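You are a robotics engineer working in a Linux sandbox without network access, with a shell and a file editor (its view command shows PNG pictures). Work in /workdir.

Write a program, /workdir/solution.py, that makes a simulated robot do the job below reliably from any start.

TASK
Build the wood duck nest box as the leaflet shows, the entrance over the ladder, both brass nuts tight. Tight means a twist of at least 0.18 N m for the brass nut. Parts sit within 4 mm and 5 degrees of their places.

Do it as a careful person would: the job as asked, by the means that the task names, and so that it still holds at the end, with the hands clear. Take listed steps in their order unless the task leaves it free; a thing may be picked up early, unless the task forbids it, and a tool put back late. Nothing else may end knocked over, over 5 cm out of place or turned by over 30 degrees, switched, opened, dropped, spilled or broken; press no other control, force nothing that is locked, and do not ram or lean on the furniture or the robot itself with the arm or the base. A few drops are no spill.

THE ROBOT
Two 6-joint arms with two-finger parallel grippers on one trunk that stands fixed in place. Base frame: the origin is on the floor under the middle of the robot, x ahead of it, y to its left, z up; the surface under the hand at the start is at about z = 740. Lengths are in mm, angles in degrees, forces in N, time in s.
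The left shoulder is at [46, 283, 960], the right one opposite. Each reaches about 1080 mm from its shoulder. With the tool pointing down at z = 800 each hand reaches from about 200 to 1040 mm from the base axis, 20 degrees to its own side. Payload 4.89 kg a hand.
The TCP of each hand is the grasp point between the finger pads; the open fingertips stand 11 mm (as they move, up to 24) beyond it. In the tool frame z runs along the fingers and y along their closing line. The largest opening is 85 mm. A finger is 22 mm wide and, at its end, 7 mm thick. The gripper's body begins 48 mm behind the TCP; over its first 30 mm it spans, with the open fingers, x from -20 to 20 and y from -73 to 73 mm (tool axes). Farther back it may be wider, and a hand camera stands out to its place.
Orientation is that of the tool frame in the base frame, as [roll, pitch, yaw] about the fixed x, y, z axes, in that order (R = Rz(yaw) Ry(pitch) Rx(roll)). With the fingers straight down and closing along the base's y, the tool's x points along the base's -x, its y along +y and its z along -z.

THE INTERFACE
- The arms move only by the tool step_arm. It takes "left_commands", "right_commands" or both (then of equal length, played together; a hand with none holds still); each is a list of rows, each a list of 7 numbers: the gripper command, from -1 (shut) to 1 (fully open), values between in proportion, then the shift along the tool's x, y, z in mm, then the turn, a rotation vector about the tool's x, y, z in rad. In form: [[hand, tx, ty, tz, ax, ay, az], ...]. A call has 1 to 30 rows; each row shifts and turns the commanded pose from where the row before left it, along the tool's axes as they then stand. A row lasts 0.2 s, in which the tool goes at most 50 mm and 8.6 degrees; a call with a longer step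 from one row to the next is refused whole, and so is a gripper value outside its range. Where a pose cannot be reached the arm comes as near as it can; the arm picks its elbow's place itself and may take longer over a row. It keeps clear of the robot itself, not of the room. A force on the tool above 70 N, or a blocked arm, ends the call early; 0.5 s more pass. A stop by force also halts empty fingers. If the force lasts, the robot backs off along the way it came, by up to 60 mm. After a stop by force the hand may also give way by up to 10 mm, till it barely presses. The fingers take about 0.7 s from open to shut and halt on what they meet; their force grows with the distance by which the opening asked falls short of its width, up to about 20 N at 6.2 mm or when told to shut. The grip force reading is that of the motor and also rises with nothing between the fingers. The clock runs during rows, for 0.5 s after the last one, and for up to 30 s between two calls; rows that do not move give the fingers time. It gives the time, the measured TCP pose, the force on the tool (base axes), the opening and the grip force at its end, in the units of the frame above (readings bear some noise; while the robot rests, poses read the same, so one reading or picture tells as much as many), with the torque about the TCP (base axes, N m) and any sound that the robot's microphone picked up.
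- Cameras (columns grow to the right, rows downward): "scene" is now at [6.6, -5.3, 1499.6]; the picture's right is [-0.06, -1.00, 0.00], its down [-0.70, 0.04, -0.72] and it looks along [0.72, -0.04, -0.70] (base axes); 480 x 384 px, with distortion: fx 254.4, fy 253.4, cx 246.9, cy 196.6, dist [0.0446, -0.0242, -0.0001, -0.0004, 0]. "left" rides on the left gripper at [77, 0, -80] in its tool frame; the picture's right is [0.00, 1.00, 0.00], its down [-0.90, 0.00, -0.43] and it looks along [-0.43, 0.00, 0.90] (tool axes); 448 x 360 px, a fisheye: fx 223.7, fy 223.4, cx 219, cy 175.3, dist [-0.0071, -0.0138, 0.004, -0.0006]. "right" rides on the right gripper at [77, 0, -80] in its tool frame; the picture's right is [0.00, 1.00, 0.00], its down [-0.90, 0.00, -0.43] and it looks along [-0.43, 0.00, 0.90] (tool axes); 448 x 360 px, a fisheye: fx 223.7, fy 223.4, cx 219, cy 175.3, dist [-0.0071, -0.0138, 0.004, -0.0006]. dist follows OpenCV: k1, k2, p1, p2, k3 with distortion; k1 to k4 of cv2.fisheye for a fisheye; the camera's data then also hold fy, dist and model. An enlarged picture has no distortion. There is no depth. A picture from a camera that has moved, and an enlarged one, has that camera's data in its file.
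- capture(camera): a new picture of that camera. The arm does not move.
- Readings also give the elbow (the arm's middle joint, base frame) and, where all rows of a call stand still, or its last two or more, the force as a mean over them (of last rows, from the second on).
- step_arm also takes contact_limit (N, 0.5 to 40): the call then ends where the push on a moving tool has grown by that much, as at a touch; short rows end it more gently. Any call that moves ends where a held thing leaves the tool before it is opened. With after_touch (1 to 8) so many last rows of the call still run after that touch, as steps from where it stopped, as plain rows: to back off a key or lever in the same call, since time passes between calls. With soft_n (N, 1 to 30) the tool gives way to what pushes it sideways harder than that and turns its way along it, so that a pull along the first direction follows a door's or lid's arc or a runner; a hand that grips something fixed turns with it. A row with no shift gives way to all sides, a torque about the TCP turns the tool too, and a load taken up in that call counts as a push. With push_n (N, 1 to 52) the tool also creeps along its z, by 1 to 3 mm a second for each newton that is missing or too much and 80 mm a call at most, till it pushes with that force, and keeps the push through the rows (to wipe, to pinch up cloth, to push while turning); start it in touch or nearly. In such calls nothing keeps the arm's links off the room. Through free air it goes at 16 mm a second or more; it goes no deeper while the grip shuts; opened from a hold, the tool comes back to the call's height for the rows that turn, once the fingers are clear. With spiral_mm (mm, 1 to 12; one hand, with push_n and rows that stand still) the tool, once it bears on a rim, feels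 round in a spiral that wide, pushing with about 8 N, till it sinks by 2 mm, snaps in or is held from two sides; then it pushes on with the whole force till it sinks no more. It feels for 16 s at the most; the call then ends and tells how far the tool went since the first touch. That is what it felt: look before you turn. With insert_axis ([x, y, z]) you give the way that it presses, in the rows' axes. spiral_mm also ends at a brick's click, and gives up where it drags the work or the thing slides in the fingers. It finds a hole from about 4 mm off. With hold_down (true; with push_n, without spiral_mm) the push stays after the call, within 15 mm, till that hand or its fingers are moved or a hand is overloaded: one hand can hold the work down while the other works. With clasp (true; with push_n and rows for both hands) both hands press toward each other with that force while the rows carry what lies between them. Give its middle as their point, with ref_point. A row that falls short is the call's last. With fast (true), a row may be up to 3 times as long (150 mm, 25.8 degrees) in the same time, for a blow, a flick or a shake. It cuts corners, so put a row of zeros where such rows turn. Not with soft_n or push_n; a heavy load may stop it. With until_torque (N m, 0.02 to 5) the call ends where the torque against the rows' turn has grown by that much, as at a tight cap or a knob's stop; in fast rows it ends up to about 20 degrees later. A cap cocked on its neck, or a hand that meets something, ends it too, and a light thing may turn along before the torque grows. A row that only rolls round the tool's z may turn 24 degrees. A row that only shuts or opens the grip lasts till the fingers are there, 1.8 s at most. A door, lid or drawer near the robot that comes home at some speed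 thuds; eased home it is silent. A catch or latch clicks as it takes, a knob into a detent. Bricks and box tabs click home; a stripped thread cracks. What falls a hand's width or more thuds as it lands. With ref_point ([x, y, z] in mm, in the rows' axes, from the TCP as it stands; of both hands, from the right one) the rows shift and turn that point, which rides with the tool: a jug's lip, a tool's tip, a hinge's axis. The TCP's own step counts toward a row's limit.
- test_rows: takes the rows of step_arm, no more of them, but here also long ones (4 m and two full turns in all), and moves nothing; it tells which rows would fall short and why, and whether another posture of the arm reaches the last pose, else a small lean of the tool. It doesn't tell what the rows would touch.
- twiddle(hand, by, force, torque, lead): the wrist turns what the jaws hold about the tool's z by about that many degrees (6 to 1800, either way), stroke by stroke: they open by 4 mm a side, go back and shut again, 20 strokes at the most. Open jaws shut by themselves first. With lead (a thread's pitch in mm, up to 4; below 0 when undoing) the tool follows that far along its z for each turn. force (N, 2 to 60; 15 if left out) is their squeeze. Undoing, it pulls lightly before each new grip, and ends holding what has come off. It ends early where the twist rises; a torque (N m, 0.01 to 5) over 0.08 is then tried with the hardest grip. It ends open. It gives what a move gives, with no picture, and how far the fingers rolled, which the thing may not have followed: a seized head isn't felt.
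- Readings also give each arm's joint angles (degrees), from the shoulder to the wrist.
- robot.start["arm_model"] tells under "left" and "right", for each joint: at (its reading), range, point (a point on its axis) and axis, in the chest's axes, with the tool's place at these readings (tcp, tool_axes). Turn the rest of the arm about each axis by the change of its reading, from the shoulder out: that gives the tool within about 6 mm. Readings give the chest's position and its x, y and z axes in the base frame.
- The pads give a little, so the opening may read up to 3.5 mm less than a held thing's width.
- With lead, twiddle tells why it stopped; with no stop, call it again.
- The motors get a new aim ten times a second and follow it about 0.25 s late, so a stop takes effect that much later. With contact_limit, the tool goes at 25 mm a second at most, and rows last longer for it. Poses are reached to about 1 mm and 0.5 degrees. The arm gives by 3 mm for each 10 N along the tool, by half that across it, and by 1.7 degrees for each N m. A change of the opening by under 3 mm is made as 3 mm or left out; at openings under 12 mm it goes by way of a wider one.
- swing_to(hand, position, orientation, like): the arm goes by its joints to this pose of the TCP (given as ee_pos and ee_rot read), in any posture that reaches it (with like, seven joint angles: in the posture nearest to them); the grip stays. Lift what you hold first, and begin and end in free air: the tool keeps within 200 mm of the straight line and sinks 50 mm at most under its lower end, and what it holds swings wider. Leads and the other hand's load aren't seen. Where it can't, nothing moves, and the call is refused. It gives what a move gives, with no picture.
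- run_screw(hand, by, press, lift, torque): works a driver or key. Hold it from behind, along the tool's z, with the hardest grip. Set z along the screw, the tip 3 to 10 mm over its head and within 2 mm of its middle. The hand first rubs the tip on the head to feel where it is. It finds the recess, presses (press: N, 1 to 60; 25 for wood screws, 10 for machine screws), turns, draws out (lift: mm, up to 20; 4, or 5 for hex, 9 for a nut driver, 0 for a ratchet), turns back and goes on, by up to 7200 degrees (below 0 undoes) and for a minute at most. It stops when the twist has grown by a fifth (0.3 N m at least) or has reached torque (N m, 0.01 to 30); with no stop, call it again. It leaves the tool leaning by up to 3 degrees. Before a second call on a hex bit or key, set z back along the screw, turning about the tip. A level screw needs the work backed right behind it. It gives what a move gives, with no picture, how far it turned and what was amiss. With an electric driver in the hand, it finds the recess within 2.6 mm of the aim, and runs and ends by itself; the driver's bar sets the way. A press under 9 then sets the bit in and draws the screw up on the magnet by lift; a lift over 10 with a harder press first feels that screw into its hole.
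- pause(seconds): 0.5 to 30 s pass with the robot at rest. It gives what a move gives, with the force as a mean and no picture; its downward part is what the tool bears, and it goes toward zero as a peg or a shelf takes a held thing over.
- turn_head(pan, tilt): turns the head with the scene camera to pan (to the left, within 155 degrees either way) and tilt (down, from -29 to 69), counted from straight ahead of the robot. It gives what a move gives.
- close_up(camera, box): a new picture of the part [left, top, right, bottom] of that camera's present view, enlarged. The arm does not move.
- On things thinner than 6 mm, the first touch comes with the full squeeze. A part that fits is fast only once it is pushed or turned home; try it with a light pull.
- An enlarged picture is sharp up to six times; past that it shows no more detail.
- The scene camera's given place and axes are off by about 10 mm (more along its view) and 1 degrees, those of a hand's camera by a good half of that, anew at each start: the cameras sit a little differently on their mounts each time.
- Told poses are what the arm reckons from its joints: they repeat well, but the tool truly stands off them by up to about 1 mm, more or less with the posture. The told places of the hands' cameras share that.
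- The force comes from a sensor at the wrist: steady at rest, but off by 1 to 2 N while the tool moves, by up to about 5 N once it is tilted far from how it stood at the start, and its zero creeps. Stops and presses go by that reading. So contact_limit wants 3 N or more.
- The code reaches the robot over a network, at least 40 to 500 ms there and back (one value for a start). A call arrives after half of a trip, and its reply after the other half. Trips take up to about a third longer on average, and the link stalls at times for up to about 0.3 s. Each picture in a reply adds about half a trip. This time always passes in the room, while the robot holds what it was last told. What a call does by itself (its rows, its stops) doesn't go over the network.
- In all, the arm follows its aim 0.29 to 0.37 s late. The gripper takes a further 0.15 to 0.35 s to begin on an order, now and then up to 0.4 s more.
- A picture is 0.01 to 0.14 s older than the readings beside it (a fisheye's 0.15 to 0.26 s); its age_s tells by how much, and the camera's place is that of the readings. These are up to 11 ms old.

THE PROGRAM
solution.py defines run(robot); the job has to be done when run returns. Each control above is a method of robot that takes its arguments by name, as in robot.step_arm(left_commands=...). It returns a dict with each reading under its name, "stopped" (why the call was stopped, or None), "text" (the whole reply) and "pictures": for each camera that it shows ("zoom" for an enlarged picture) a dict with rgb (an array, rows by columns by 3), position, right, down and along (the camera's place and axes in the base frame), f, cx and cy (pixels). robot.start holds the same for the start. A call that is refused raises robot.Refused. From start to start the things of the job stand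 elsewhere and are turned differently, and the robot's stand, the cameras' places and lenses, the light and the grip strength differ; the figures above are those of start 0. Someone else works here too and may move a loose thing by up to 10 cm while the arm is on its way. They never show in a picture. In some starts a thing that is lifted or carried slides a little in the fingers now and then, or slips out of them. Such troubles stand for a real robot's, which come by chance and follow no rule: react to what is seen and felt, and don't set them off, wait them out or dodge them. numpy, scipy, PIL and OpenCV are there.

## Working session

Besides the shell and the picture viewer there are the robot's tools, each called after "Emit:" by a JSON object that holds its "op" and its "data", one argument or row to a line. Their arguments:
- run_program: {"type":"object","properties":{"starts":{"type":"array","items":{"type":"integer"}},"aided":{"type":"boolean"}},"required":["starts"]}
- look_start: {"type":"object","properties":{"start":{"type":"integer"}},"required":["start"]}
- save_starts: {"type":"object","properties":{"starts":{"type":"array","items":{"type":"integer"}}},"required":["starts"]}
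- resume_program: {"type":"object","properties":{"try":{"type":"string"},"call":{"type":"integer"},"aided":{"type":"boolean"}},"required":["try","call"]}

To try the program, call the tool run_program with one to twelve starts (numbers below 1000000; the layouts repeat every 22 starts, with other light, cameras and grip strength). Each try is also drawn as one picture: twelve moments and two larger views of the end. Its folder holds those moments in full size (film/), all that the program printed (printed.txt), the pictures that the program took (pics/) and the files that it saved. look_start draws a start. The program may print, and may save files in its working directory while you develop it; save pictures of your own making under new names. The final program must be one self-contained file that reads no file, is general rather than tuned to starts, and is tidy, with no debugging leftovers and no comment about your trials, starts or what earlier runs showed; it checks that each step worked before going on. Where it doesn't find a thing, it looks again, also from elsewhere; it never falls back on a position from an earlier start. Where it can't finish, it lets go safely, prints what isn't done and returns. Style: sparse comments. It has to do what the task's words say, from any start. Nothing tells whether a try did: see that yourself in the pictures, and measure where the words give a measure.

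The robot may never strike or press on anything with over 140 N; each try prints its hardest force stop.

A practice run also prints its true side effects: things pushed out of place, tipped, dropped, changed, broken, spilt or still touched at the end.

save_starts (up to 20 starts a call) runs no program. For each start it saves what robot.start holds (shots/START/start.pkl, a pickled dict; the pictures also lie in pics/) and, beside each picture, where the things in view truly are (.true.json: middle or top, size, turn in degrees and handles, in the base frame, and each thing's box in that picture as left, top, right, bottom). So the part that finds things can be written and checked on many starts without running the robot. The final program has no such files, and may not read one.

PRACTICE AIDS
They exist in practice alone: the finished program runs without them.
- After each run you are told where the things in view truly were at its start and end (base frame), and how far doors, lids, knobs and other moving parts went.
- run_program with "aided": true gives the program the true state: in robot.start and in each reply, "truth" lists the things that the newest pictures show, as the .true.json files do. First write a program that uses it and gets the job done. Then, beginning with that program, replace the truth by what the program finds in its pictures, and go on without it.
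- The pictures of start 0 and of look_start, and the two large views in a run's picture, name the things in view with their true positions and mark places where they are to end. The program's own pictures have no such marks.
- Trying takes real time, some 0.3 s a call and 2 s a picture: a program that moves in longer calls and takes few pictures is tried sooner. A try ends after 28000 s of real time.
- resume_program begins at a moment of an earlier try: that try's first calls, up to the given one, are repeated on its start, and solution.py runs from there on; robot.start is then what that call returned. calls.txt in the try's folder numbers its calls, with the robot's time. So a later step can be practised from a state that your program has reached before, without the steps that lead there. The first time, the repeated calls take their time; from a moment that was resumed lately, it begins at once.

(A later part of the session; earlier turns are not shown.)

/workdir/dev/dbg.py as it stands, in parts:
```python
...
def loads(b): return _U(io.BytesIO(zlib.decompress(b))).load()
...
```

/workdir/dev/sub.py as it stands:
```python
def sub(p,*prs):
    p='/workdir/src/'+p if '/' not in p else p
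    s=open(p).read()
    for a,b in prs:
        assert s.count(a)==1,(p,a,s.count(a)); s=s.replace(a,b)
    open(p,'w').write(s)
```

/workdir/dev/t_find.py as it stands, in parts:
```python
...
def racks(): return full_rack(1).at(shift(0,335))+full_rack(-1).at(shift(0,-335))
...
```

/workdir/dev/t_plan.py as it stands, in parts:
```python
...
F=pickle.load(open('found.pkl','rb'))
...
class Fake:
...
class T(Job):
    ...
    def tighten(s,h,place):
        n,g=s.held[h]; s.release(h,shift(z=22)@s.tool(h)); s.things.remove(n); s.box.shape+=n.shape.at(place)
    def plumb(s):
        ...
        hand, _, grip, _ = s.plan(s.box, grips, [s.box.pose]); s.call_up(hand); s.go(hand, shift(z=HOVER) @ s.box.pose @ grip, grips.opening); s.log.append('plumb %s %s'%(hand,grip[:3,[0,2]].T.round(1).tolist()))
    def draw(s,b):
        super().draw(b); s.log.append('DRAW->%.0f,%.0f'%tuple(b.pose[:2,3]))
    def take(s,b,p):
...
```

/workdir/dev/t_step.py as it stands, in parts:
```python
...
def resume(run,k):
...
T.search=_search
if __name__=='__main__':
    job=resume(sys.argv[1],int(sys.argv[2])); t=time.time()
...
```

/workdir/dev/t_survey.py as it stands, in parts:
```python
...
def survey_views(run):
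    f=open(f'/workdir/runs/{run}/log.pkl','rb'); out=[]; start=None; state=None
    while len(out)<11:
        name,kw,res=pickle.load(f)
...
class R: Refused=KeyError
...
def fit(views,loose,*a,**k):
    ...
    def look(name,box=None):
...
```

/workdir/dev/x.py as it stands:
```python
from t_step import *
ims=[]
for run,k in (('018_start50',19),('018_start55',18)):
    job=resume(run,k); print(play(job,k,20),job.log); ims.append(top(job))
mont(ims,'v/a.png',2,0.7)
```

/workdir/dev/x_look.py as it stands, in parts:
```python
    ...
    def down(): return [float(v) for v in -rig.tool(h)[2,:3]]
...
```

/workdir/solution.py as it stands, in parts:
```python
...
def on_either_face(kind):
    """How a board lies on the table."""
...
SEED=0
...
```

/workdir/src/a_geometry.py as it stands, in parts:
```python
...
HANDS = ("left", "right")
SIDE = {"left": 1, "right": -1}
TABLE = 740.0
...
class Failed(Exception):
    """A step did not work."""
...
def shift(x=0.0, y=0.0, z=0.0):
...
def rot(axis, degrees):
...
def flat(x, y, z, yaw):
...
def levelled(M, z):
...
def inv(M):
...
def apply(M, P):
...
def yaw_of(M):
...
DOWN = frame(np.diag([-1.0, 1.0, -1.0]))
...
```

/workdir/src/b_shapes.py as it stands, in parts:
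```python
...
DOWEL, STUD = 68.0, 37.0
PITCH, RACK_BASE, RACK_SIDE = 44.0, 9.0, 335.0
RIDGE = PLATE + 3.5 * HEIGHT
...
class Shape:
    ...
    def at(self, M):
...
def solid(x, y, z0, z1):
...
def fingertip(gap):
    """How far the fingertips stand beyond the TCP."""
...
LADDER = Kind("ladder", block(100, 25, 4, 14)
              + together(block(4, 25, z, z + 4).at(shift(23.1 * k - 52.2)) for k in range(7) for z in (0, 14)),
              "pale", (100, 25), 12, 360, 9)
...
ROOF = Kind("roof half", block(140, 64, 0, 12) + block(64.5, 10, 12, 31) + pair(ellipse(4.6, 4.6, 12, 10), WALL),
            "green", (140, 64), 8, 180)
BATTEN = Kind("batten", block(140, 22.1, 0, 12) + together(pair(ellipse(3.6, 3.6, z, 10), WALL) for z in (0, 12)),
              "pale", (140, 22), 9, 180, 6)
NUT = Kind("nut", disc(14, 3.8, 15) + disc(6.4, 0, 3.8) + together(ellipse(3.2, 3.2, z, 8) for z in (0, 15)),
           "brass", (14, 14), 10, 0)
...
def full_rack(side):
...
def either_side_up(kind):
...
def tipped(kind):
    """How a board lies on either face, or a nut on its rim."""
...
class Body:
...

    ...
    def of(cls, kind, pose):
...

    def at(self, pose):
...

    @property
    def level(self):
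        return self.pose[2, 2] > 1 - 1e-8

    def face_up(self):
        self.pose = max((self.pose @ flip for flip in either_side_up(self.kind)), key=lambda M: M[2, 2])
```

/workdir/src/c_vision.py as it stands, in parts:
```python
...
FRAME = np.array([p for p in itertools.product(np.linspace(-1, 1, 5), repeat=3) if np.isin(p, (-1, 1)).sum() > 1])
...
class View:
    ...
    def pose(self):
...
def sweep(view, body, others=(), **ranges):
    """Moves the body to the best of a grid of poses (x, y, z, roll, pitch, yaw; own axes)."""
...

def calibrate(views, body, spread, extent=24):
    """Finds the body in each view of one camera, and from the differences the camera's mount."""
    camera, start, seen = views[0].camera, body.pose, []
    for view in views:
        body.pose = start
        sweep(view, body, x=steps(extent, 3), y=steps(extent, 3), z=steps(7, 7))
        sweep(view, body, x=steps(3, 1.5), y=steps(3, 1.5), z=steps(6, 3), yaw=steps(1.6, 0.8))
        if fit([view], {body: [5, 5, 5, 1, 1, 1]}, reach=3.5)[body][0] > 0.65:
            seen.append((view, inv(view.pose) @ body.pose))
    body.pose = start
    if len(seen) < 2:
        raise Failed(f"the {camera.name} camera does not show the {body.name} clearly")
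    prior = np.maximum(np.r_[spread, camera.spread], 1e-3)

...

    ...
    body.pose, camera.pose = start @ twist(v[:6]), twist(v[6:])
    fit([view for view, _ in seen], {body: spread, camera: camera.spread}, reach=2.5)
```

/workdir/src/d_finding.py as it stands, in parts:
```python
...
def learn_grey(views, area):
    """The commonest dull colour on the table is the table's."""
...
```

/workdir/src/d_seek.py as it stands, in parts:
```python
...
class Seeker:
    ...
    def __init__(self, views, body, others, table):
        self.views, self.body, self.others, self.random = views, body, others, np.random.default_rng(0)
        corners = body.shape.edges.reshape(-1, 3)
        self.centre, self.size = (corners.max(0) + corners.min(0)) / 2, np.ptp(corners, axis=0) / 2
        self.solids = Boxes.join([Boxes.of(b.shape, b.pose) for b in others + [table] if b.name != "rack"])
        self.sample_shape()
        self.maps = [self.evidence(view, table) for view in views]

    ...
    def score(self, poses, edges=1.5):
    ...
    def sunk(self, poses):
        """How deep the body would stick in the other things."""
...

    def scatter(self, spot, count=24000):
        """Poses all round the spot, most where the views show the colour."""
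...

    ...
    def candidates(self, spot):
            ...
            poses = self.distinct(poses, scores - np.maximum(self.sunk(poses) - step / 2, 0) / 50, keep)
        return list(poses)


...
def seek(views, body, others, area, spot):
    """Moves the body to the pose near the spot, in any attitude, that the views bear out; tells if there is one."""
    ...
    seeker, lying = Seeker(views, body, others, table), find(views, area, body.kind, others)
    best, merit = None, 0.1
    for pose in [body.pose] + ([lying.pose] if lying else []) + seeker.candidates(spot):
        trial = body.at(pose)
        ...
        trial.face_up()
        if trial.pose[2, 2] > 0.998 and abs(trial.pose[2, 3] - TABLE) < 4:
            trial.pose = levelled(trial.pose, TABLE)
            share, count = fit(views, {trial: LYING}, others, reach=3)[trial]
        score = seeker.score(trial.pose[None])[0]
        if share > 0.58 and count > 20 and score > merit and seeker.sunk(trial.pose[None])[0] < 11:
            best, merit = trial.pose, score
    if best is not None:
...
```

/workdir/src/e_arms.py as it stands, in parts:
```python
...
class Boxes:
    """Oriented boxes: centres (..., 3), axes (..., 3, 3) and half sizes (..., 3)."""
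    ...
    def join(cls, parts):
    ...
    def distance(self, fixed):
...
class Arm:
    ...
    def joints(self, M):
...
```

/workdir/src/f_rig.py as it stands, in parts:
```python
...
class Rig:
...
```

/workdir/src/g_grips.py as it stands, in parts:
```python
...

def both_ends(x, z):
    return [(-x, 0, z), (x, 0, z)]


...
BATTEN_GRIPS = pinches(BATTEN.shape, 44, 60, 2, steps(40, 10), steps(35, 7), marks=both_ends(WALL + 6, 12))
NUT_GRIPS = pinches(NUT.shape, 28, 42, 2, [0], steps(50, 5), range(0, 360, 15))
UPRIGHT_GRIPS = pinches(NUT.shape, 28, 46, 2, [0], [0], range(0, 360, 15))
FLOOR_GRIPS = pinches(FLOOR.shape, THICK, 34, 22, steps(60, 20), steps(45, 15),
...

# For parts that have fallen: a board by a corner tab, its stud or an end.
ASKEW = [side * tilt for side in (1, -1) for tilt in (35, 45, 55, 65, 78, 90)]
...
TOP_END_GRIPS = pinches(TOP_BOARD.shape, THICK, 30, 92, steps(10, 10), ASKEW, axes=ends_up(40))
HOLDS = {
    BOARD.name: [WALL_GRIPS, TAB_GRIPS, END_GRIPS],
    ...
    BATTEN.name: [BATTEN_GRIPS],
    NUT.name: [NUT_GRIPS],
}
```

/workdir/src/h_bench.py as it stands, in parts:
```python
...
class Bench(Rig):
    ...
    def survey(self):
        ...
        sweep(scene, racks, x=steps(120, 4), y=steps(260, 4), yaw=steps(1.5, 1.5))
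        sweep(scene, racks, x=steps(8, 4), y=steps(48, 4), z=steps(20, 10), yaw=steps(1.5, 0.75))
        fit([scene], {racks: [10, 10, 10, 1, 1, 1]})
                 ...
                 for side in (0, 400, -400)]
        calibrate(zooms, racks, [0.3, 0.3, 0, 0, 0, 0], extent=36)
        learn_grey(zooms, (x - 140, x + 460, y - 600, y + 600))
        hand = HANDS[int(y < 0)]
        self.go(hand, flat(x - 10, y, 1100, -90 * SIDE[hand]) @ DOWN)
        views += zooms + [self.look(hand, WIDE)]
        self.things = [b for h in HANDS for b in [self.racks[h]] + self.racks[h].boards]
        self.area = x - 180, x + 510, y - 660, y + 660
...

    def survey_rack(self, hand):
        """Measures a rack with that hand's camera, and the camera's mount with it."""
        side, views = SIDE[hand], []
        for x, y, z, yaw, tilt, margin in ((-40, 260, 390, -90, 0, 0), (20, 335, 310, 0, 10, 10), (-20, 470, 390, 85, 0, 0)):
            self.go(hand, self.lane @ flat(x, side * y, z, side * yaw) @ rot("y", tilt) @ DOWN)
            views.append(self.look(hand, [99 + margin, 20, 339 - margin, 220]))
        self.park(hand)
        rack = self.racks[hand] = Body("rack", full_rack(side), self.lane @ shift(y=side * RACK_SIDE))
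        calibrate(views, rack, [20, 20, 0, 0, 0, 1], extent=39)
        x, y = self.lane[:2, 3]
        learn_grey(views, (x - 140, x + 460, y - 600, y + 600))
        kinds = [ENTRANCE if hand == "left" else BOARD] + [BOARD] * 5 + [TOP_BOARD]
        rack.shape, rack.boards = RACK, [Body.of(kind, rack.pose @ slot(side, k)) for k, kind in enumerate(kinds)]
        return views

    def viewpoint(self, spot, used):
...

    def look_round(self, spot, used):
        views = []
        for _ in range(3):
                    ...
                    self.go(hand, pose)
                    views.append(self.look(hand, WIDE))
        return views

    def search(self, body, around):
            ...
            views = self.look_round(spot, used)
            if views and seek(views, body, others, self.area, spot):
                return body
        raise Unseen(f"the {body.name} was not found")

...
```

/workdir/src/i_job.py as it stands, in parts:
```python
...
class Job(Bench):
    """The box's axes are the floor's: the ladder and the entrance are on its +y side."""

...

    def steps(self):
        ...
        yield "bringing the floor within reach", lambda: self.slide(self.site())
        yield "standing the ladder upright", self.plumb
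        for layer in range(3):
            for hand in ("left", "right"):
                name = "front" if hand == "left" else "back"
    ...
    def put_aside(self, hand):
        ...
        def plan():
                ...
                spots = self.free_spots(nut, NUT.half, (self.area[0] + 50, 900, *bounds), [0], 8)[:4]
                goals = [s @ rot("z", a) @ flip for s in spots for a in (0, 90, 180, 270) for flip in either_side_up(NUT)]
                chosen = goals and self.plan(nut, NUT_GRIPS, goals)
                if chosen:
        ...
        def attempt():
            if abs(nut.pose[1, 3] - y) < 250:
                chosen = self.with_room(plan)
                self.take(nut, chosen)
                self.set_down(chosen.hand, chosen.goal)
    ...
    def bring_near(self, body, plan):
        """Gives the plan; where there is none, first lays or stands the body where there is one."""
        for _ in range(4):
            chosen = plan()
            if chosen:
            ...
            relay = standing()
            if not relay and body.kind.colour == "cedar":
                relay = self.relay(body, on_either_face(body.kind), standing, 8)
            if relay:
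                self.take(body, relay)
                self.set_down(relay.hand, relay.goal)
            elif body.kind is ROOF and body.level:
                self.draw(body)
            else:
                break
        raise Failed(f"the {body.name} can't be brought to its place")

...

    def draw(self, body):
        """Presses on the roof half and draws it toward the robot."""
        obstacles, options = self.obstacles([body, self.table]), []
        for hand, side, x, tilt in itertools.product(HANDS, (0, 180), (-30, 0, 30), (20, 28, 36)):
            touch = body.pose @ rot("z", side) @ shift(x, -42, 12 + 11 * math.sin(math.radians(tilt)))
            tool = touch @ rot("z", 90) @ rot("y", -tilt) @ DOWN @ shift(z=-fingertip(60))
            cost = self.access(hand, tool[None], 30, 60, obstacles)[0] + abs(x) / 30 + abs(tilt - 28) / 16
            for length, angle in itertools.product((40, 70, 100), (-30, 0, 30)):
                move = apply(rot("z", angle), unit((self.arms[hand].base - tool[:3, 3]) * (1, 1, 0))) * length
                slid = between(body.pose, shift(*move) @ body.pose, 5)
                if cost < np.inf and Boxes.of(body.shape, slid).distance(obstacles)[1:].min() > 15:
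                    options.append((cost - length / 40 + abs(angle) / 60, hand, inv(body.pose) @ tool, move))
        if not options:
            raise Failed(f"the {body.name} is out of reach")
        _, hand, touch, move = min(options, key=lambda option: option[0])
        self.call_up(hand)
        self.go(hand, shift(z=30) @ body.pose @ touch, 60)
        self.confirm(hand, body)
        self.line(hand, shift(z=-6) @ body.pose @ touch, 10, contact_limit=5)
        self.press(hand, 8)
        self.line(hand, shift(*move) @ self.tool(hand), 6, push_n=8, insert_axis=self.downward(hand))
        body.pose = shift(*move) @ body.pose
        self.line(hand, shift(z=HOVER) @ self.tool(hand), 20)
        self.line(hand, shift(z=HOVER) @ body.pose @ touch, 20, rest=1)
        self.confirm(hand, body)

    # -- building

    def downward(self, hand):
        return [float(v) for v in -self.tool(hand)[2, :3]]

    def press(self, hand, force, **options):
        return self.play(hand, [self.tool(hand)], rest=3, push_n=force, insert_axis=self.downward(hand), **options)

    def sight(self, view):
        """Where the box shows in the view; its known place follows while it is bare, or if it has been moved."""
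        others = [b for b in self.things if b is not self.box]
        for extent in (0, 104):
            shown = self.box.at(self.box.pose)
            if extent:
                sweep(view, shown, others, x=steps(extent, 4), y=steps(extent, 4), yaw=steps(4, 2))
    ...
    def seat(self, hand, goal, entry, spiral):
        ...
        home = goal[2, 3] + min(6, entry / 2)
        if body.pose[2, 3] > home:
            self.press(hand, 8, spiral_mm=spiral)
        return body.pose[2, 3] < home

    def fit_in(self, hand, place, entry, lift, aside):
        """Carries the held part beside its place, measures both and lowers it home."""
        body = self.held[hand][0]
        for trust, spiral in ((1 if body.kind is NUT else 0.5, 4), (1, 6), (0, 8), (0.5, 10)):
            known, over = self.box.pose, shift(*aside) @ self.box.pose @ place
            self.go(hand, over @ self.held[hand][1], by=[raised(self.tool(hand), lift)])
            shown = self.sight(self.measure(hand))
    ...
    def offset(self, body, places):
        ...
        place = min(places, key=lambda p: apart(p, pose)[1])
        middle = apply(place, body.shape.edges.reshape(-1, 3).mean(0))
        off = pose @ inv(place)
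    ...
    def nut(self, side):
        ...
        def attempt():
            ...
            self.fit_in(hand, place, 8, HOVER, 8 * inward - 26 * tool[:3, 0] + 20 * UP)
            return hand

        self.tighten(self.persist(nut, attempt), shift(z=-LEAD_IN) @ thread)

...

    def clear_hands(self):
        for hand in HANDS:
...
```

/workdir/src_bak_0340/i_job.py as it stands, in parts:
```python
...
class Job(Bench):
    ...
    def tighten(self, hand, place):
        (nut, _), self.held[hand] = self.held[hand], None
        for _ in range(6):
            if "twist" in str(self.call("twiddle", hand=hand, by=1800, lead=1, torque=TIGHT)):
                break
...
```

View /workdir/dev/v/a.png

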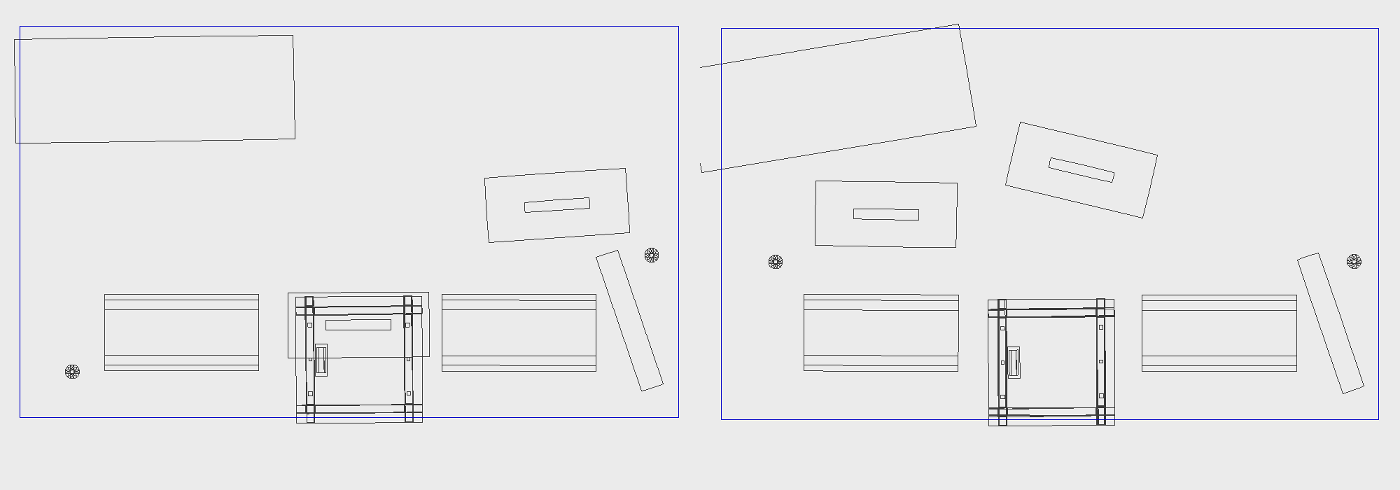

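```bash
cd /workdir/dev; python - <<'E'
from sub import sub
sub('b_shapes.py',
('''    @property
    def level(self):''','''    @property
    def centre(self):
        """The middle of its outline, in its own axes."""
        return (self.shape.edges.max((0, 1)) + self.shape.edges.min((0, 1))) / 2

    @property
    def level(self):'''))
sub('c_vision.py',
('''def calibrate(views, body, spread, extent=24):
    """Finds the body in each view of one camera, and from the differences the camera's mount."""
    camera, start, seen = views[0].camera, body.pose, []
    for view in views:
        body.pose = start
        sweep(view, body, x=steps(extent, 3), y=steps(extent, 3), z=steps(7, 7))
        sweep(view, body, x=steps(3, 1.5), y=steps(3, 1.5), z=steps(6, 3), yaw=steps(1.6, 0.8))
        if fit([view], {body: [5, 5, 5, 1, 1, 1]}, reach=3.5)[body][0] > 0.65:
            seen.append((view, inv(view.pose) @ body.pose))
    body.pose = start
    if len(seen) < 2:
        raise Failed(f"the {camera.name} camera does not show the {body.name} clearly")
''','''def match(view, body):
    """The share of the body's edges that the view shows at best near its pose, and the pose where it does."""
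    best = 0.0, body.pose
    for extent, depth, turn in ((39, 7, 0), (84, 28, 0), (84, 35, 2)):
        trial = body.at(body.pose)
        sweep(view, trial, x=steps(extent, 3), y=steps(extent, 3), z=steps(depth, 7), yaw=steps(turn, 2))
        sweep(view, trial, x=steps(4.5, 1.5), y=steps(3, 1.5), z=steps(6, 3), yaw=steps(2.4, 0.8))
        share = fit([view], {trial: [5, 5, 5, 1, 1, 1]}, reach=3.5)[trial][0]
        best = max(best, (share, trial.pose), key=lambda option: option[0])
        if share > 0.85:
            break
    return best


def calibrate(views, body, spread):
    """Finds the body in the views of one camera, and from the differences the camera's mount; tells if it could."""
    camera, start = views[0].camera, body.pose
    matches = [(view, *match(view, body)) for view in views]
    seen = [(view, inv(view.pose) @ pose) for view, share, pose in matches if share > 0.78]
    if len(seen) < 2:
        return False
'''),
('''    fit([view for view, _ in seen], {body: spread, camera: camera.spread}, reach=2.5)''',
'''    return fit([view for view, _ in seen], {body: spread, camera: camera.spread}, reach=2.5)[body][0] > 0.72'''))
sub('d_seek.py',
('''        corners = body.shape.edges.reshape(-1, 3)
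        self.centre, self.size = (corners.max(0) + corners.min(0)) / 2, np.ptp(corners, axis=0) / 2
        self.solids = Boxes.join([Boxes.of(b.shape, b.pose) for b in others + [table] if b.name != "rack"])
''','''        self.centre, self.size = body.centre, np.ptp(body.shape.edges, axis=(0, 1)) / 2
        self.solids, self.ground = (Boxes.join([Boxes.of(b.shape, b.pose) for b in others + [table] if b.name != but])
                                    for but in ("rack", "leaflet"))
'''),
('''    def scatter(self''','''    def rests(self, pose):
        return self.sunk(pose[None])[0] < 11 and Boxes.of(self.body.shape, pose[None]).distance(self.ground)[0] < 6

    def scatter(self'''),
('''        return list(poses)
''','''        flips = [shift(*self.centre) @ rot(axis, 180) @ shift(*-self.centre) for axis in "xy"]
        return list(poses) + [pose @ flip for pose in poses[:2] for flip in flips if not self.body.kind.middle]
'''),
('''        if trial.pose[2, 2] > 0.998 and abs(trial.pose[2, 3] - TABLE) < 4:
            trial.pose = levelled(trial.pose, TABLE)
''','''        if trial.pose[2, 2] > math.cos(7 / body.kind.half[0]) and abs(trial.pose[2, 3] - TABLE) < 4.5:
            trial.pose = levelled(trial.pose @ shift(*body.centre), TABLE)
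'''),
('''        score = seeker.score(trial.pose[None])[0]
        if share > 0.58 and count > 20 and score > merit and seeker.sunk(trial.pose[None])[0] < 11:
''','''        score = seeker.score(trial.pose[None])[0] * share
        if share > 0.58 and count > 20 and score > merit and seeker.rests(trial.pose):
'''),
("best, merit = None, 0.1\n","best, merit = None, 0.08\n"))
sub('g_grips.py',
('''NUT_GRIPS = pinches(NUT.shape, 28, 42, 2, [0], steps(50, 5), range(0, 360, 15))
''','''NUT_GRIPS = pinches(NUT.shape, 28, 42, 2, [0], steps(50, 5), range(0, 360, 15))
'''),
('''HOLDS = {''','''BOSS_GRIPS = pinches(NUT.shape, 28, 42, 1.5, [0], steps(50, 10), range(0, 360, 15), axes=[shift(z=15) @ rot("x", 180)])
HOLDS = {'''),
("a board by a corner tab, its stud or an end.","a board by a corner tab, its stud or an end, a nut from below."),
("NUT.name: [NUT_GRIPS],","NUT.name: [NUT_GRIPS, BOSS_GRIPS],"))
sub('h_bench.py',
('''x=steps(8, 4), y=steps(48, 4), z=steps(20, 10), yaw=steps(1.5, 0.75))''','''x=steps(48, 4), y=steps(48, 4), z=steps(32, 8), yaw=steps(3, 1))'''),
('''        calibrate(zooms, racks, [0.3, 0.3, 0, 0, 0, 0], extent=36)
        learn_grey(zooms, (x - 140, x + 460, y - 600, y + 600))
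        hand = HANDS[int(y < 0)]
        self.go(hand, flat(x - 10, y, 1100, -90 * SIDE[hand]) @ DOWN)
        views += zooms + [self.look(hand, WIDE)]
''','''        if calibrate(zooms, racks, [0.3, 0.3, 0, 0, 0, 0]):
            views += zooms
        learn_grey(zooms, (x - 140, x + 460, y - 600, y + 600))
        hand = HANDS[int(y < 0)]
        self.go(hand, flat(x - 10, y, 1100, -90 * SIDE[hand]) @ DOWN)
        views.append(self.look(hand, WIDE))
'''),
('''        side, views = SIDE[hand], []
        for x, y, z, yaw, tilt, margin in ((-40, 260, 390, -90, 0, 0), (20, 335, 310, 0, 10, 10), (-20, 470, 390, 85, 0, 0)):
            self.go(hand, self.lane @ flat(x, side * y, z, side * yaw) @ rot("y", tilt) @ DOWN)
            views.append(self.look(hand, [99 + margin, 20, 339 - margin, 220]))
        self.park(hand)
        rack = self.racks[hand] = Body("rack", full_rack(side), self.lane @ shift(y=side * RACK_SIDE))
        calibrate(views, rack, [20, 20, 0, 0, 0, 1], extent=39)
''','''        side, views = SIDE[hand], []
        stations = ((-40, 260, 390, -90, 0, 0), (20, 335, 310, 0, 10, 10), (-20, 470, 390, 85, 0, 0))
        for back in (0, 45):
            for x, y, z, yaw, tilt, margin in stations:
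                self.go(hand, self.lane @ flat(x - back, side * y, z + back, side * yaw) @ rot("y", tilt) @ DOWN)
                views.append(self.look(hand, [99 + margin, 20, 339 - margin, 220]))
            rack = self.racks[hand] = Body("rack", full_rack(side), self.lane @ shift(y=side * RACK_SIDE))
            if calibrate(views, rack, [20, 20, 0, 0, 0, 1]):
                break
        else:
            raise Failed(f"the {hand} rack was not found")
        self.park(hand)
'''),
('''    def look_round(self, spot, used):
''','''    def look_round(self, spot, used, closely=False):
'''),
('''                    views.append(self.look(hand, WIDE))
        return views
''','''                    views.append(self.look_at(hand, spot + 35 * FRAME) if closely else self.look(hand, WIDE))
        return views
'''),
('''            if views and seek(views, body, others, self.area, spot):
                return body
''','''            found = views and seek(views, body, others, self.area, spot)
            if found and body.kind is NUT:
                spot = apply(body.pose, body.centre)
                views = self.look_round(spot, [], closely=True)
                found = views and seek(views, body, others, self.area, spot)
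            if found:
                return body
'''))
s=open('/workdir/src/i_job.py').read()
a=s.index("    def draw(self"); b=s.index("    # -- building")
s=s[:a]+'''    def draw(self, body):
        """Presses on a flat part and draws it to where it is easier to grip."""
        obstacles, heights = self.obstacles([body, self.table]), apply(body.pose, body.shape.edges)[..., 2] - TABLE
        if body.kind is NUT or heights.max() > 35:
            raise Failed(f"the {body.name} can't be brought to its place")
        top, rim = (12, 42) if body.kind is ROOF else (heights.max(), 0)
        lying, touches, costs = levelled(body.pose @ shift(*body.centre), TABLE + top), [], []
        for side, x, tilt in itertools.product((0, 180), steps(body.kind.half[0] - 50, 30), (20, 28, 36, 44)):
            touch = lying @ rot("z", side) @ flat(x, -rim, 11 * math.sin(math.radians(tilt)), 90)
            touches.append(touch @ rot("y", -tilt) @ DOWN @ shift(z=-fingertip(60)))
            costs.append(abs(x) / 45 + abs(tilt - 28) / 16)
        touches, best = np.array(touches), (np.inf,)
        first = {hand: costs + self.access(hand, touches, 30, 60, obstacles) for hand in HANDS}
        for x, y in itertools.product(range(0, -161, -40), range(-200, 201, 50)):
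            way = between(np.eye(4), shift(x, y), 8)
            free = Boxes.of(body.shape, way @ body.pose).distance(obstacles)
            if math.hypot(x, y) < 30 or free.min() < min(free[0] - 0.5, 12) or free[-1] < 12:
                continue
            after = min((grips.costs + self.access(hand, way[-1] @ body.pose @ grips.poses, HOVER, grips.opening,
                                                   obstacles)).min() for hand in HANDS for grips in HOLDS[body.name])
            for hand in HANDS:
                total = (first[hand] + np.max([self.access(hand, M @ touches, 30, 60, obstacles) for M in way[2::2]], 0)
                         + min(after, 20) + (math.hypot(x, y) + x) / 80)
                if total.min() < best[0]:
                    best = total.min(), hand, inv(body.pose) @ touches[total.argmin()], way[-1]
        if best[0] == np.inf:
            raise Failed(f"the {body.name} is out of reach")
        _, hand, touch, move = best
        self.call_up(hand)
        self.go(hand, shift(z=30) @ body.pose @ touch, 60)
        self.confirm(hand, body)
        self.line(hand, shift(z=-6) @ body.pose @ touch, 10, contact_limit=5)
        self.press(hand, 8)
        self.line(hand, move @ self.tool(hand), 6, push_n=8, insert_axis=self.downward(hand))
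        body.pose = move @ body.pose
        self.line(hand, shift(z=30) @ self.tool(hand), 20)
        self.line(hand, shift(z=30) @ body.pose @ touch, 20, rest=1)
        self.confirm(hand, body)

'''+s[b:]
a=s.index("            return hand\n\n        self.tighten("); b=s.index("    def clear_hands")
s=s[:a]+'''            self.tighten(hand, chosen.grip)

        self.persist(nut, attempt)
        self.things.remove(nut)
        self.box.shape += nut.shape.at(shift(z=-LEAD_IN) @ thread)

    def tighten(self, hand, grip):
        """Takes a fresh grip on the nut that sits on its stud, and runs it down."""
        nut, self.held[hand] = self.held[hand][0], None
        self.grip(hand, self.ajar[hand])
        self.line(hand, levelled(nut.pose, nut.pose[2, 3]) @ grip, 10, rest=1, contact_limit=4)
        turned, tight = 0, False
        for _ in range(6):
            tight = "torque asked" in str(self.call("twiddle", hand=hand, by=1800, lead=1, torque=TIGHT))
            turned += self.state.get("fingers rolled", 0)
            if tight or self.gap(hand) < 10:
                break
        cocked = tight and turned < 720
        if cocked:
            self.call("twiddle", hand=hand, by=-turned - 180, lead=-1)
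        self.release(hand, shift(z=22) @ self.tool(hand))
        if cocked or not tight:
            raise Missing("the nut did not run down its thread")

'''+s[b:]
open('/workdir/src/i_job.py','w').write(s)
sub('i_job.py',
('''            if not relay and body.kind.colour == "cedar":
                relay = self.relay(body, on_either_face(body.kind), standing, 8)
''','''            if not relay and body.kind.colour in ("cedar", "brass"):
                relay = self.relay(body, tipped(body.kind), standing, 8)
'''),
('''            elif body.kind is ROOF and body.level:
                self.draw(body)
            else:
                break
''','''            else:
                self.draw(body)
'''),
("        for _ in range(4):\n            chosen = plan()","        for _ in range(6):\n            chosen = plan()"),
('''                goals = [s @ rot("z", a) @ flip for s in spots for a in (0, 90, 180, 270) for flip in either_side_up(NUT)]
''','''                goals = [spot @ rot("z", yaw) for spot in spots for yaw in (0, 90, 180, 270)]
'''),
('''                chosen = self.with_room(plan)
''','''                chosen = self.with_room(plan) if nut.level else self.bring_near(nut, plan)
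'''),
('''        if body.pose[2, 3] > home:
            self.press(hand, 8, spiral_mm=spiral)
        return body.pose[2, 3] < home
''','''        if body.pose[2, 3] > home:
            self.press(hand, 8, spiral_mm=spiral)
        elif body.pose[2, 3] > goal[2, 3] + 2.5:
            self.press(hand, 8)
        if body.pose[2, 3] > home:
            return False
        body.pose = shift(z=goal[2, 3] - body.pose[2, 3]) @ body.pose
        self.held[hand] = body, inv(body.pose) @ self.tool(hand)
        return True
'''),
("apply(place, body.shape.edges.reshape(-1, 3).mean(0))","apply(place, body.centre)"))
E
sed -i 's/on_either_face/tipped/' t_fall.py
python - <<'E'
s=open('/workdir/dev/t_plan.py').read()
s=s.replace("""        n,g=s.held[h]; s.release(h,shift(z=22)@s.tool(h)); s.things.remove(n); s.box.shape+=n.shape.at(place)""","""        s.release(h,shift(z=22)@s.tool(h))""")
open('/workdir/dev/t_plan.py','w').write(s)
s=open('/workdir/dev/t_survey.py').read()
s=s.replace("    while len(out)<11:","    while len(out)<11:")
open('/workdir/dev/t_survey.py','w').write(s)
E
time python x.py; python t_survey.py 018_start47 -v;
```

```text
OK ['DRAW->914,-207', 'roo:r x-2 t7 r38/26 c40/16']
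the roof half is out of reach: trying again
FAILED a roof half: search []
018_start47 racks [ 0.2 -0.9] -0.4 [ 0.9 -0.7] -0.0 floor [ 0.3 -0.7] 11s
real	0m4.725s
user	0m4.472s
sys	0m0.208s
```

```bash
cd /workdir/dev; cat > x.py <<'E'
from t_step import *
job=resume('018_start55',18); b=max(job.parts(ROOF),key=lambda r:r.pose[0,3]); print(b.pose[:3,3],yaw_of(b.pose))
ob=job.obstacles([b,job.table])
for hand in HANDS:
  for x in (-90,0,90):
    o=[]
    for tilt in (20,28,36,44,55):
        T_=shift(z=12)@b.pose@rot('z',180)@flat(x,-42,11*math.sin(math.radians(tilt)),90)@rot('y',-tilt)@DOWN@shift(z=-fingertip(60))
        if T_[0,2]<0: T_=shift(z=12)@b.pose@flat(x,-42,11*math.sin(math.radians(tilt)),90)@rot('y',-tilt)@DOWN@shift(z=-fingertip(60))
        o.append('%.0f/%.0f/%.1f'%(job.arms[hand].joints(T_)[1],job.clearance(hand,T_[None],60,ob)[0],job.access(hand,T_[None],30,60,ob)[0]))
    print(hand,x,T_[:3,3].round(),o)
E
python x.py
```

```text
[1063.29  -62.67  740.  ] 76.45908128321625
left -90 [1028.   38.  772.] ['-48/-51/inf', '-20/-52/inf', '2/-52/inf', '18/-68/inf', '27/-54/inf']
left 0 [1007.  -49.  772.] ['-65/-85/inf', '-38/-68/inf', '-17/-68/inf', '-2/-90/inf', '10/-85/inf']
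left 90 [ 986. -137.  772.] ['-91/-78/inf', '-64/-72/inf', '-43/-77/inf', '-28/-76/inf', '-18/-77/inf']
right -90 [1028.   38.  772.] ['-93/-91/inf', '-73/-79/inf', '-56/-63/inf', '-45/-77/inf', '-41/-74/inf']
right 0 [1007.  -49.  772.] ['-36/-60/inf', '-14/-63/inf', '3/-68/inf', '15/-83/inf', '20/-92/inf']
right 90 [ 986. -137.  772.] ['16/-28/inf', '34/-42/inf', '39/-51/inf', '39/-51/inf', '36/-60/inf']
```

```bash
cd /workdir/dev; python - <<'E'
from sub import sub
s=open('/workdir/src/i_job.py').read()
a=s.index("    def draw(self"); b=s.index("        if best[0] == np.inf:")
s=s[:a]+'''    def ease(self, body, obstacles):
        """The cost of getting hold of the body, or at least of pressing on it."""
        return min((grips.costs + self.access(hand, body.pose @ grips.poses, HOVER, grips.opening, obstacles)).min(initial=np.inf)
                   for hand in HANDS for grips in HOLDS[body.name] + [presses(body)])

    def gather(self):
        """Draws out the parts that the finished box would put out of reach."""
        boards = [board for rack in self.racks.values() for board in rack.boards]
        tower = Boxes.of(solid(125, 125, 0, RIDGE + STUD), self.box.pose)

        def attempt(body):
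            for _ in range(3):
                later = Boxes.join([self.obstacles([body, self.table] + boards), tower])
                if self.ease(body, later) < np.inf or self.ease(body, self.obstacles([body, self.table])) == np.inf:
                    return
                self.draw(body, later)

        for part in self.parts(ROOF) + self.parts(BATTEN):
            self.persist(part, functools.partial(attempt, part))

    def draw(self, body, later=None):
        """Presses on a flat part and draws it to where it is easier to get at, now or among the later obstacles."""
        obstacles, touches, best = self.obstacles([body, self.table]), presses(body), (np.inf,)
        tools = body.pose @ touches.poses
        first = {hand: touches.costs + self.access(hand, tools, 30, touches.opening, obstacles) for hand in HANDS}
        for x, y in itertools.product(range(0, -161, -40), range(-200, 201, 50)):
            way = between(np.eye(4), shift(x, y), 8)
            free = Boxes.of(body.shape, way @ body.pose).distance(obstacles)
            if math.hypot(x, y) < 30 or free.min() < min(free[0] - 0.5, 12) or free[-1] < 12:
                continue
            after = min(self.ease(body.at(way[-1] @ body.pose), later or obstacles), 40) + (math.hypot(x, y) + x) / 80
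            for hand in HANDS:
                total = after + first[hand] + np.max(
                    [self.access(hand, M @ tools, 30, touches.opening, obstacles) for M in way[2::2]], axis=0)
                if total.min(initial=np.inf) < best[0]:
                    best = total.min(), hand, touches.poses[total.argmin()], way[-1]
'''+s[b:]
open('/workdir/src/i_job.py','w').write(s)
sub('i_job.py',
("self.go(hand, shift(z=30) @ body.pose @ touch, 60)","self.go(hand, shift(z=30) @ body.pose @ touch, touches.opening)"),
('''        yield "standing the ladder upright", self.plumb
''','''        yield "standing the ladder upright", self.plumb
        yield "bringing the roof within reach", self.gather
'''))
sub('g_grips.py',
('''def both_ends(''','''def presses(body, gap=60):
    """Ways to set both fingertips on a part that lies flat."""
    height = apply(body.pose, body.shape.edges)[..., 2].max() - TABLE
    top, rim = (12, 42) if body.kind is ROOF else (height, 0)
    lying, poses, costs = inv(body.pose) @ levelled(body.pose @ shift(*body.centre), TABLE + top), [], []
    if height < 35 and body.kind is not NUT:
        for side, x, tilt in itertools.product((0, 180), steps(body.kind.half[0] - 50, 30), (20, 28, 36, 44)):
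            poses.append(lying @ rot("z", side) @ flat(x, -rim, 11 * math.sin(math.radians(tilt)), 90)
                         @ rot("y", -tilt) @ DOWN @ shift(z=-fingertip(gap)))
            costs.append(10 + abs(x) / 45 + abs(tilt - 28) / 16)
    return Grips(np.reshape(poses, (-1, 4, 4)), np.array(costs), 0, gap)


def both_ends('''))
s=open('t_plan.py').read()
s=s.replace("def draw(s,b):\n        super().draw(b)","def draw(s,b,*a):\n        super().draw(b,*a)")
open('t_plan.py','w').write(s)
E
cat > t_many.py <<'E'
"""t_many.py SEED N : recorded layouts with jittered loose parts, fake robot; walls skipped"""
from t_step import *
from multiprocessing import Pool
import os, io, contextlib
LAY={}
for r in sorted(glob.glob('/workdir/runs/018_*')):
    if '47' in r[-2:]: continue
    j=fitlog.loads(open(r+'/check1.bin','rb').read())[2]; lf=[b for b in j.things if b.name=='leaflet'][0]
    LAY[int(r[-2:])%22]=dict(y0=j.lane[1,3],things=[(b.name,levelled(b.pose,TABLE)) for b in j.things if b.name in K],leaflet=(lf.pose,lf.shape.poses,lf.shape.halves))
for run,f in F.items(): LAY.setdefault(int(run.split('start')[1])%22,f)
def skip_walls(job):
    def install(body,grips,places,*a):
        job.things.remove(body); job.box.shape+=body.shape.at(places[0]); return np.eye(4)
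    return install
def one(arg):
    seed,lay=arg; rng=np.random.default_rng(seed)
    R=Fake(); J=T(R); R.job=J; J.f=LAY[lay]; J.log=[]; J.pics=0; t=time.time(); note=''
    real=J.install
    def jitter(b,size):
        for _ in range(200):
            a=rng.uniform(0,6.3); p=shift(*(rng.uniform(.5,1)*size*np.array([np.cos(a),np.sin(a)])))@b.pose@rot('z',rng.uniform(-15,15))
            e=apply(p,b.shape.edges.reshape(-1,3))
            if Boxes.of(b.shape,p[None]).distance(J.obstacles([b,J.table]))[0]>8 and e[:,0].min()>J.area[0]+5 and e[:,1].min()>J.area[2] and e[:,1].max()<J.area[3]: b.pose=p; return
    res='OK'
    with contextlib.redirect_stdout(io.StringIO()) as out:
      try:
        for k,(name,step) in enumerate(J.steps()):
            J.install=skip_walls(J) if 'wall' in name or 'top' in name else real
            if seed and name=='the ladder':
                for b in J.parts(ROOF)+J.parts(BATTEN)+J.parts(NUT)+J.parts(LADDER): jitter(b,30)
            if seed and (name=='a roof half' and len(J.parts(ROOF))==2 or name=='the batten' or 'nut' in name or name=='the ladder'):
                for b in (J.parts(ROOF) if 'roof' in name else J.parts(BATTEN) if 'batten' in name else J.parts(LADDER) if 'ladder' in name else J.parts(NUT)):
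                    if rng.random()<.5: jitter(b,100)
            step()
      except Failed as e:
        res=f'FAILED {name}: {out.getvalue().strip()[-90:]} {e}'; cv2.imwrite(f'v/f{seed}_{lay}.png',top(J))
    return f"{seed} lay{lay} {res} {time.time()-t:.0f}s "+' '.join(l.split()[0]+(l[l.index('->'):] if '->' in l and ':' in l else '') for l in J.log if l[:3] in('DRA','roo','bat'))
if __name__=='__main__':
    s0,n=map(int,sys.argv[1:3]); lays=[int(a) for a in sys.argv[3:]] or sorted(LAY)
    with Pool(2) as p:
        res=list(p.imap(one,[(s,l) for s in range(s0,s0+n) for l in lays]))
    for r in res:
        if 'FAILED' in r or n==1: print(r)
    print(sum('FAILED' not in r for r in res),'of',len(res))
E
time python t_many.py 0 1; time python t_many.py 1 4
```

```text
0 lay0 FAILED a roof half: 59  40.  ] None {'floor': array([-27.,  40.])}
no clear way for the left arm: trying again search 5s 
0 lay1 FAILED a roof half: 59  40.  ] None {'floor': array([-27.,  40.])}
no clear way for the left arm: trying again search 3s roo:r
0 lay2 FAILED a roof half: 59  39.5 ] None {'floor': array([-27.,  40.])}
no clear way for the left arm: trying again search 3s roo:l
0 lay4 FAILED a roof half: 59  29.72] None {'floor': array([-27.,  30.])}
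no clear way for the left arm: trying again search 11s roo:l
0 lay5 FAILED a roof half: 59  39.5 ] None {'floor': array([-27.,  40.])}
no clear way for the left arm: trying again search 3s roo:l
0 lay6 FAILED a roof half: 59  39.5 ] None {'floor': array([-27.,  40.])}
no clear way for the left arm: trying again search 3s roo:l
0 lay7 FAILED a roof half: 59  40.  ] None {'floor': array([-27.,  40.])}
no clear way for the left arm: trying again search 3s roo:r
0 lay8 FAILED a roof half: 59  39.5 ] None {'floor': array([-27.,  40.])}
no clear way for the left arm: trying again search 3s roo:l
0 lay9 FAILED a roof half: 59  39.5 ] None {'floor': array([-27.,  40.])}
no clear way for the left arm: trying again search 4s roo:l
0 lay10 FAILED a roof half: 59  24.82] None {'floor': array([-27.,  40.])}
no clear way for the left arm: trying again search 5s 
0 lay11 OK 7s DRAW->983,-13 roo:r DRAW->935,325 roo:l bat:r
0 lay12 FAILED a roof half: 59  39.5 ] None {'floor': array([-27.,  40.])}
no clear way for the left arm: trying again search 4s roo:l
0 lay13 FAILED a roof half: 59  24.82] None {'floor': array([-27.,  40.])}
no clear way for the left arm: trying again search 5s 
0 lay14 FAILED a roof half: 59  39.5 ] None {'floor': array([-27.,  40.])}
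no clear way for the left arm: trying again search 4s roo:l
0 lay15 FAILED a roof half: 59  39.36] None {'floor': array([-27.,  40.])}
no clear way for the left arm: trying again search 3s roo:l
0 lay16 FAILED a roof half: 59  39.63] None {'floor': array([-27.,  40.])}
no clear way for the left arm: trying again search 4s roo:l
0 lay17 FAILED a roof half: 59  39.5 ] None {'floor': array([-27.,  40.])}
no clear way for the left arm: trying again search 3s roo:l
0 lay18 FAILED a roof half: 59  40.  ] None {'floor': array([-27.,  40.])}
no clear way for the left arm: trying again search 5s 
1 of 18
1 lay0 FAILED a roof half: 59  40.  ] None {'floor': array([-27.,  40.])}
no clear way for the left arm: trying again search 5s 
1 lay1 FAILED a roof half: 59  40.  ] None {'floor': array([-27.,  40.])}
no clear way for the left arm: trying again search 3s roo:r
1 lay2 FAILED a roof half: 59  39.5 ] None {'floor': array([-27.,  40.])}
no clear way for the left arm: trying again search 4s roo:l
1 lay4 FAILED a roof half: 59  22.39] None {'floor': array([-27.,  22.])}
no clear way for the left arm: trying again search 5s roo:l
1 lay5 FAILED a roof half: 59  24.82] None {'floor': array([-27.,  40.])}
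no clear way for the left arm: trying again search 5s 
1 lay6 FAILED a roof half: 59  39.5 ] None {'floor': array([-27.,  40.])}
no clear way for the left arm: trying again search 4s roo:l
1 lay7 FAILED a roof half: 59  40.  ] None {'floor': array([-27.,  40.])}
no clear way for the left arm: trying again search 3s roo:r
1 lay8 FAILED a roof half: 59  39.5 ] None {'floor': array([-27.,  40.])}
no clear way for the left arm: trying again search 4s roo:l
1 lay9 FAILED a roof half: 59  39.5 ] None {'floor': array([-27.,  40.])}
no clear way for the left arm: trying again search 3s roo:l
1 lay10 FAILED a roof half: 59  24.82] None {'floor': array([-27.,  40.])}
no clear way for the left arm: trying again search 5s 
1 lay12 FAILED a roof half: 59  30.27] None {'floor': array([-27.,  36.])}
no clear way for the left arm: trying again search 4s roo:l
1 lay13 FAILED a roof half: 59  29.3 ] None {'floor': array([-27.,  40.])}
no clear way for the left arm: trying again search 4s 
1 lay14 FAILED a roof half: 59  39.5 ] None {'floor': array([-27.,  40.])}
no clear way for the left arm: trying again search 4s roo:l
1 lay15 FAILED a roof half: 59  39.36] None {'floor': array([-27.,  40.])}
no clear way for the left arm: trying again search 4s roo:l
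1 lay16 FAILED a roof half: 59  39.63] None {'floor': array([-27.,  40.])}
no clear way for the left arm: trying again search 4s roo:l
1 lay17 FAILED a roof half: 59  35.46] None {'floor': array([-27.,  40.])}
no clear way for the left arm: trying again search 3s roo:l
1 lay18 FAILED a roof half: 59  40.  ] None {'floor': array([-27.,  40.])}
no clear way for the left arm: trying again search 6s 
2 lay0 FAILED a roof half: 59  40.  ] None {'floor': array([-27.,  40.])}
no clear way for the left arm: trying again search 5s roo:r
2 lay1 FAILED the ladder:  2.51] None {'wall board': array([40.,  3.])}
no clear way for the right arm: trying again search 3s 
2 lay2 FAILED a roof half: 59  39.5 ] None {'floor': array([-27.,  40.])}
no clear way for the left arm: trying again search 4s roo:l
2 lay4 FAILED a roof half: 59  35.14] None {'floor': array([-27.,  35.])}
no clear way for the left arm: trying again search 5s roo:l
2 lay5 FAILED a roof half: 59  24.82] None {'floor': array([-27.,  40.])}
no clear way for the left arm: trying again search 5s 
2 lay6 FAILED a roof half: 59  24.82] None {'floor': array([-27.,  40.])}
no clear way for the left arm: trying again search 5s 
2 lay7 FAILED a roof half: the roof half is out of reach: trying again search 4s 
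2 lay8 FAILED a roof half: 59  33.73] None {'floor': array([-27.,  40.])}
no clear way for the left arm: trying again search 4s roo:l
2 lay9 FAILED a roof half: 59  39.36] None {'floor': array([-27.,  40.])}
no clear way for the left arm: trying again search 4s roo:l
2 lay10 FAILED a roof half: 59  39.5 ] None {'floor': array([-27.,  40.])}
no clear way for the left arm: trying again search 4s roo:l
2 lay12 FAILED a roof half: 59  24.82] None {'floor': array([-27.,  40.])}
no clear way for the left arm: trying again search 6s 
2 lay13 FAILED a roof half: 59  24.82] None {'floor': array([-27.,  40.])}
no clear way for the left arm: trying again search 5s 
2 lay14 FAILED a roof half: 59  39.5 ] None {'floor': array([-27.,  40.])}
no clear way for the left arm: trying again search 3s roo:l
2 lay15 FAILED a roof half: 59  39.36] None {'floor': array([-27.,  40.])}
no clear way for the left arm: trying again search 4s roo:l
2 lay16 FAILED a roof half: 59  24.82] None {'floor': array([-27.,  40.])}
no clear way for the left arm: trying again search 5s 
2 lay17 FAILED a roof half: 59  39.5 ] None {'floor': array([-27.,  40.])}
no clear way for the left arm: trying again search 3s roo:l
2 lay18 FAILED a roof half: 59  40.  ] None {'floor': array([-27.,  40.])}
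no clear way for the left arm: trying again search 5s 
3 lay0 FAILED a roof half: 59  40.  ] None {'floor': array([-27.,  40.])}
no clear way for the left arm: trying again search 5s 
3 lay1 FAILED a roof half: 59  40.  ] None {'floor': array([-27.,  40.])}
no clear way for the left arm: trying again search 3s roo:r
3 lay2 FAILED a roof half: 59  39.5 ] None {'floor': array([-27.,  40.])}
no clear way for the left arm: trying again search 3s roo:l
3 lay4 FAILED a roof half: 59  39.63] None {'floor': array([-27.,  40.])}
no clear way for the left arm: trying again search 4s roo:l
3 lay5 FAILED a roof half: 59  39.5 ] None {'floor': array([-27.,  40.])}
no clear way for the left arm: trying again search 3s roo:l
3 lay6 FAILED a roof half: 59  39.5 ] None {'floor': array([-27.,  40.])}
no clear way for the left arm: trying again search 4s roo:l
3 lay7 FAILED a roof half: 59  40.  ] None {'floor': array([-27.,  40.])}
no clear way for the left arm: trying again search 3s roo:r
3 lay8 FAILED a roof half: 59  39.5 ] None {'floor': array([-27.,  40.])}
no clear way for the left arm: trying again search 4s roo:l
3 lay9 FAILED a roof half: 59  39.5 ] None {'floor': array([-27.,  40.])}
no clear way for the left arm: trying again search 3s roo:l
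3 lay10 FAILED a roof half: 59  33.23] None {'floor': array([-27.,  40.])}
no clear way for the left arm: trying again search 4s roo:l
3 lay11 FAILED the ladder: no grip is within reach: trying again search 33s 
3 lay12 FAILED a roof half: 59  39.63] None {'floor': array([-27.,  40.])}
no clear way for the left arm: trying again search 4s roo:l
3 lay13 FAILED a roof half: 59  39.2 ] None {'floor': array([-27.,  40.])}
no clear way for the left arm: trying again search 3s roo:l
3 lay14 FAILED a roof half: 59  39.36] None {'floor': array([-27.,  40.])}
no clear way for the left arm: trying again search 3s roo:l
3 lay15 FAILED a roof half: 59  24.82] None {'floor': array([-27.,  40.])}
no clear way for the left arm: trying again search 5s 
3 lay16 FAILED a roof half: 59  24.82] None {'floor': array([-27.,  40.])}
no clear way for the left arm: trying again search 5s 
3 lay17 FAILED a roof half: 59  39.5 ] None {'floor': array([-27.,  40.])}
no clear way for the left arm: trying again search 3s roo:l
3 lay18 FAILED a roof half: 59  40.  ] None {'floor': array([-27.,  40.])}
no clear way for the left arm: trying again search 4s 
4 lay0 FAILED a roof half: 59  40.  ] None {'floor': array([-27.,  40.])}
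no clear way for the left arm: trying again search 4s 
4 lay1 FAILED a roof half: 59  40.  ] None {'floor': array([-27.,  40.])}
no clear way for the left arm: trying again search 3s roo:r
4 lay2 FAILED a roof half: 59  24.82] None {'floor': array([-27.,  40.])}
no clear way for the left arm: trying again search 4s 
4 lay4 FAILED a roof half: 59  39.63] None {'floor': array([-27.,  40.])}
no clear way for the left arm: trying again search 4s roo:l
4 lay5 FAILED a roof half: 59  39.5 ] None {'floor': array([-27.,  40.])}
no clear way for the left arm: trying again search 3s roo:l
4 lay6 FAILED a roof half: 59  24.82] None {'floor': array([-27.,  40.])}
no clear way for the left arm: trying again search 5s 
4 lay7 FAILED a roof half: 59  40.  ] None {'floor': array([-27.,  40.])}
no clear way for the left arm: trying again search 3s roo:r
4 lay8 FAILED a roof half: 59  24.82] None {'floor': array([-27.,  40.])}
no clear way for the left arm: trying again search 4s 
4 lay9 FAILED a roof half: 59  39.5 ] None {'floor': array([-27.,  40.])}
no clear way for the left arm: trying again search 3s roo:l
4 lay10 FAILED a roof half: 59  24.82] None {'floor': array([-27.,  40.])}
no clear way for the left arm: trying again search 4s 
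4 lay12 FAILED a roof half: 59  30.26] None {'floor': array([-27.,  40.])}
no clear way for the left arm: trying again search 3s roo:l
4 lay13 FAILED a roof half: 59  39.5 ] None {'floor': array([-27.,  40.])}
no clear way for the left arm: trying again search 3s roo:l
4 lay14 FAILED a roof half: 59  39.5 ] None {'floor': array([-27.,  40.])}
no clear way for the left arm: trying again search 3s roo:l
4 lay15 FAILED a roof half: 59  24.82] None {'floor': array([-27.,  40.])}
no clear way for the left arm: trying again search 4s 
4 lay16 FAILED a roof half: 59  24.82] None {'floor': array([-27.,  40.])}
no clear way for the left arm: trying again search 5s 
4 lay17 FAILED a roof half: 59  24.82] None {'floor': array([-27.,  40.])}
no clear way for the left arm: trying again search 4s 
4 lay18 FAILED a roof half: 59  40.  ] None {'floor': array([-27.,  40.])}
no clear way for the left arm: trying again search 4s 
3 of 72
real	0m42.699s
user	1m17.591s
sys	0m1.958s

real	2m42.768s
user	5m13.274s
sys	0m3.394s
```

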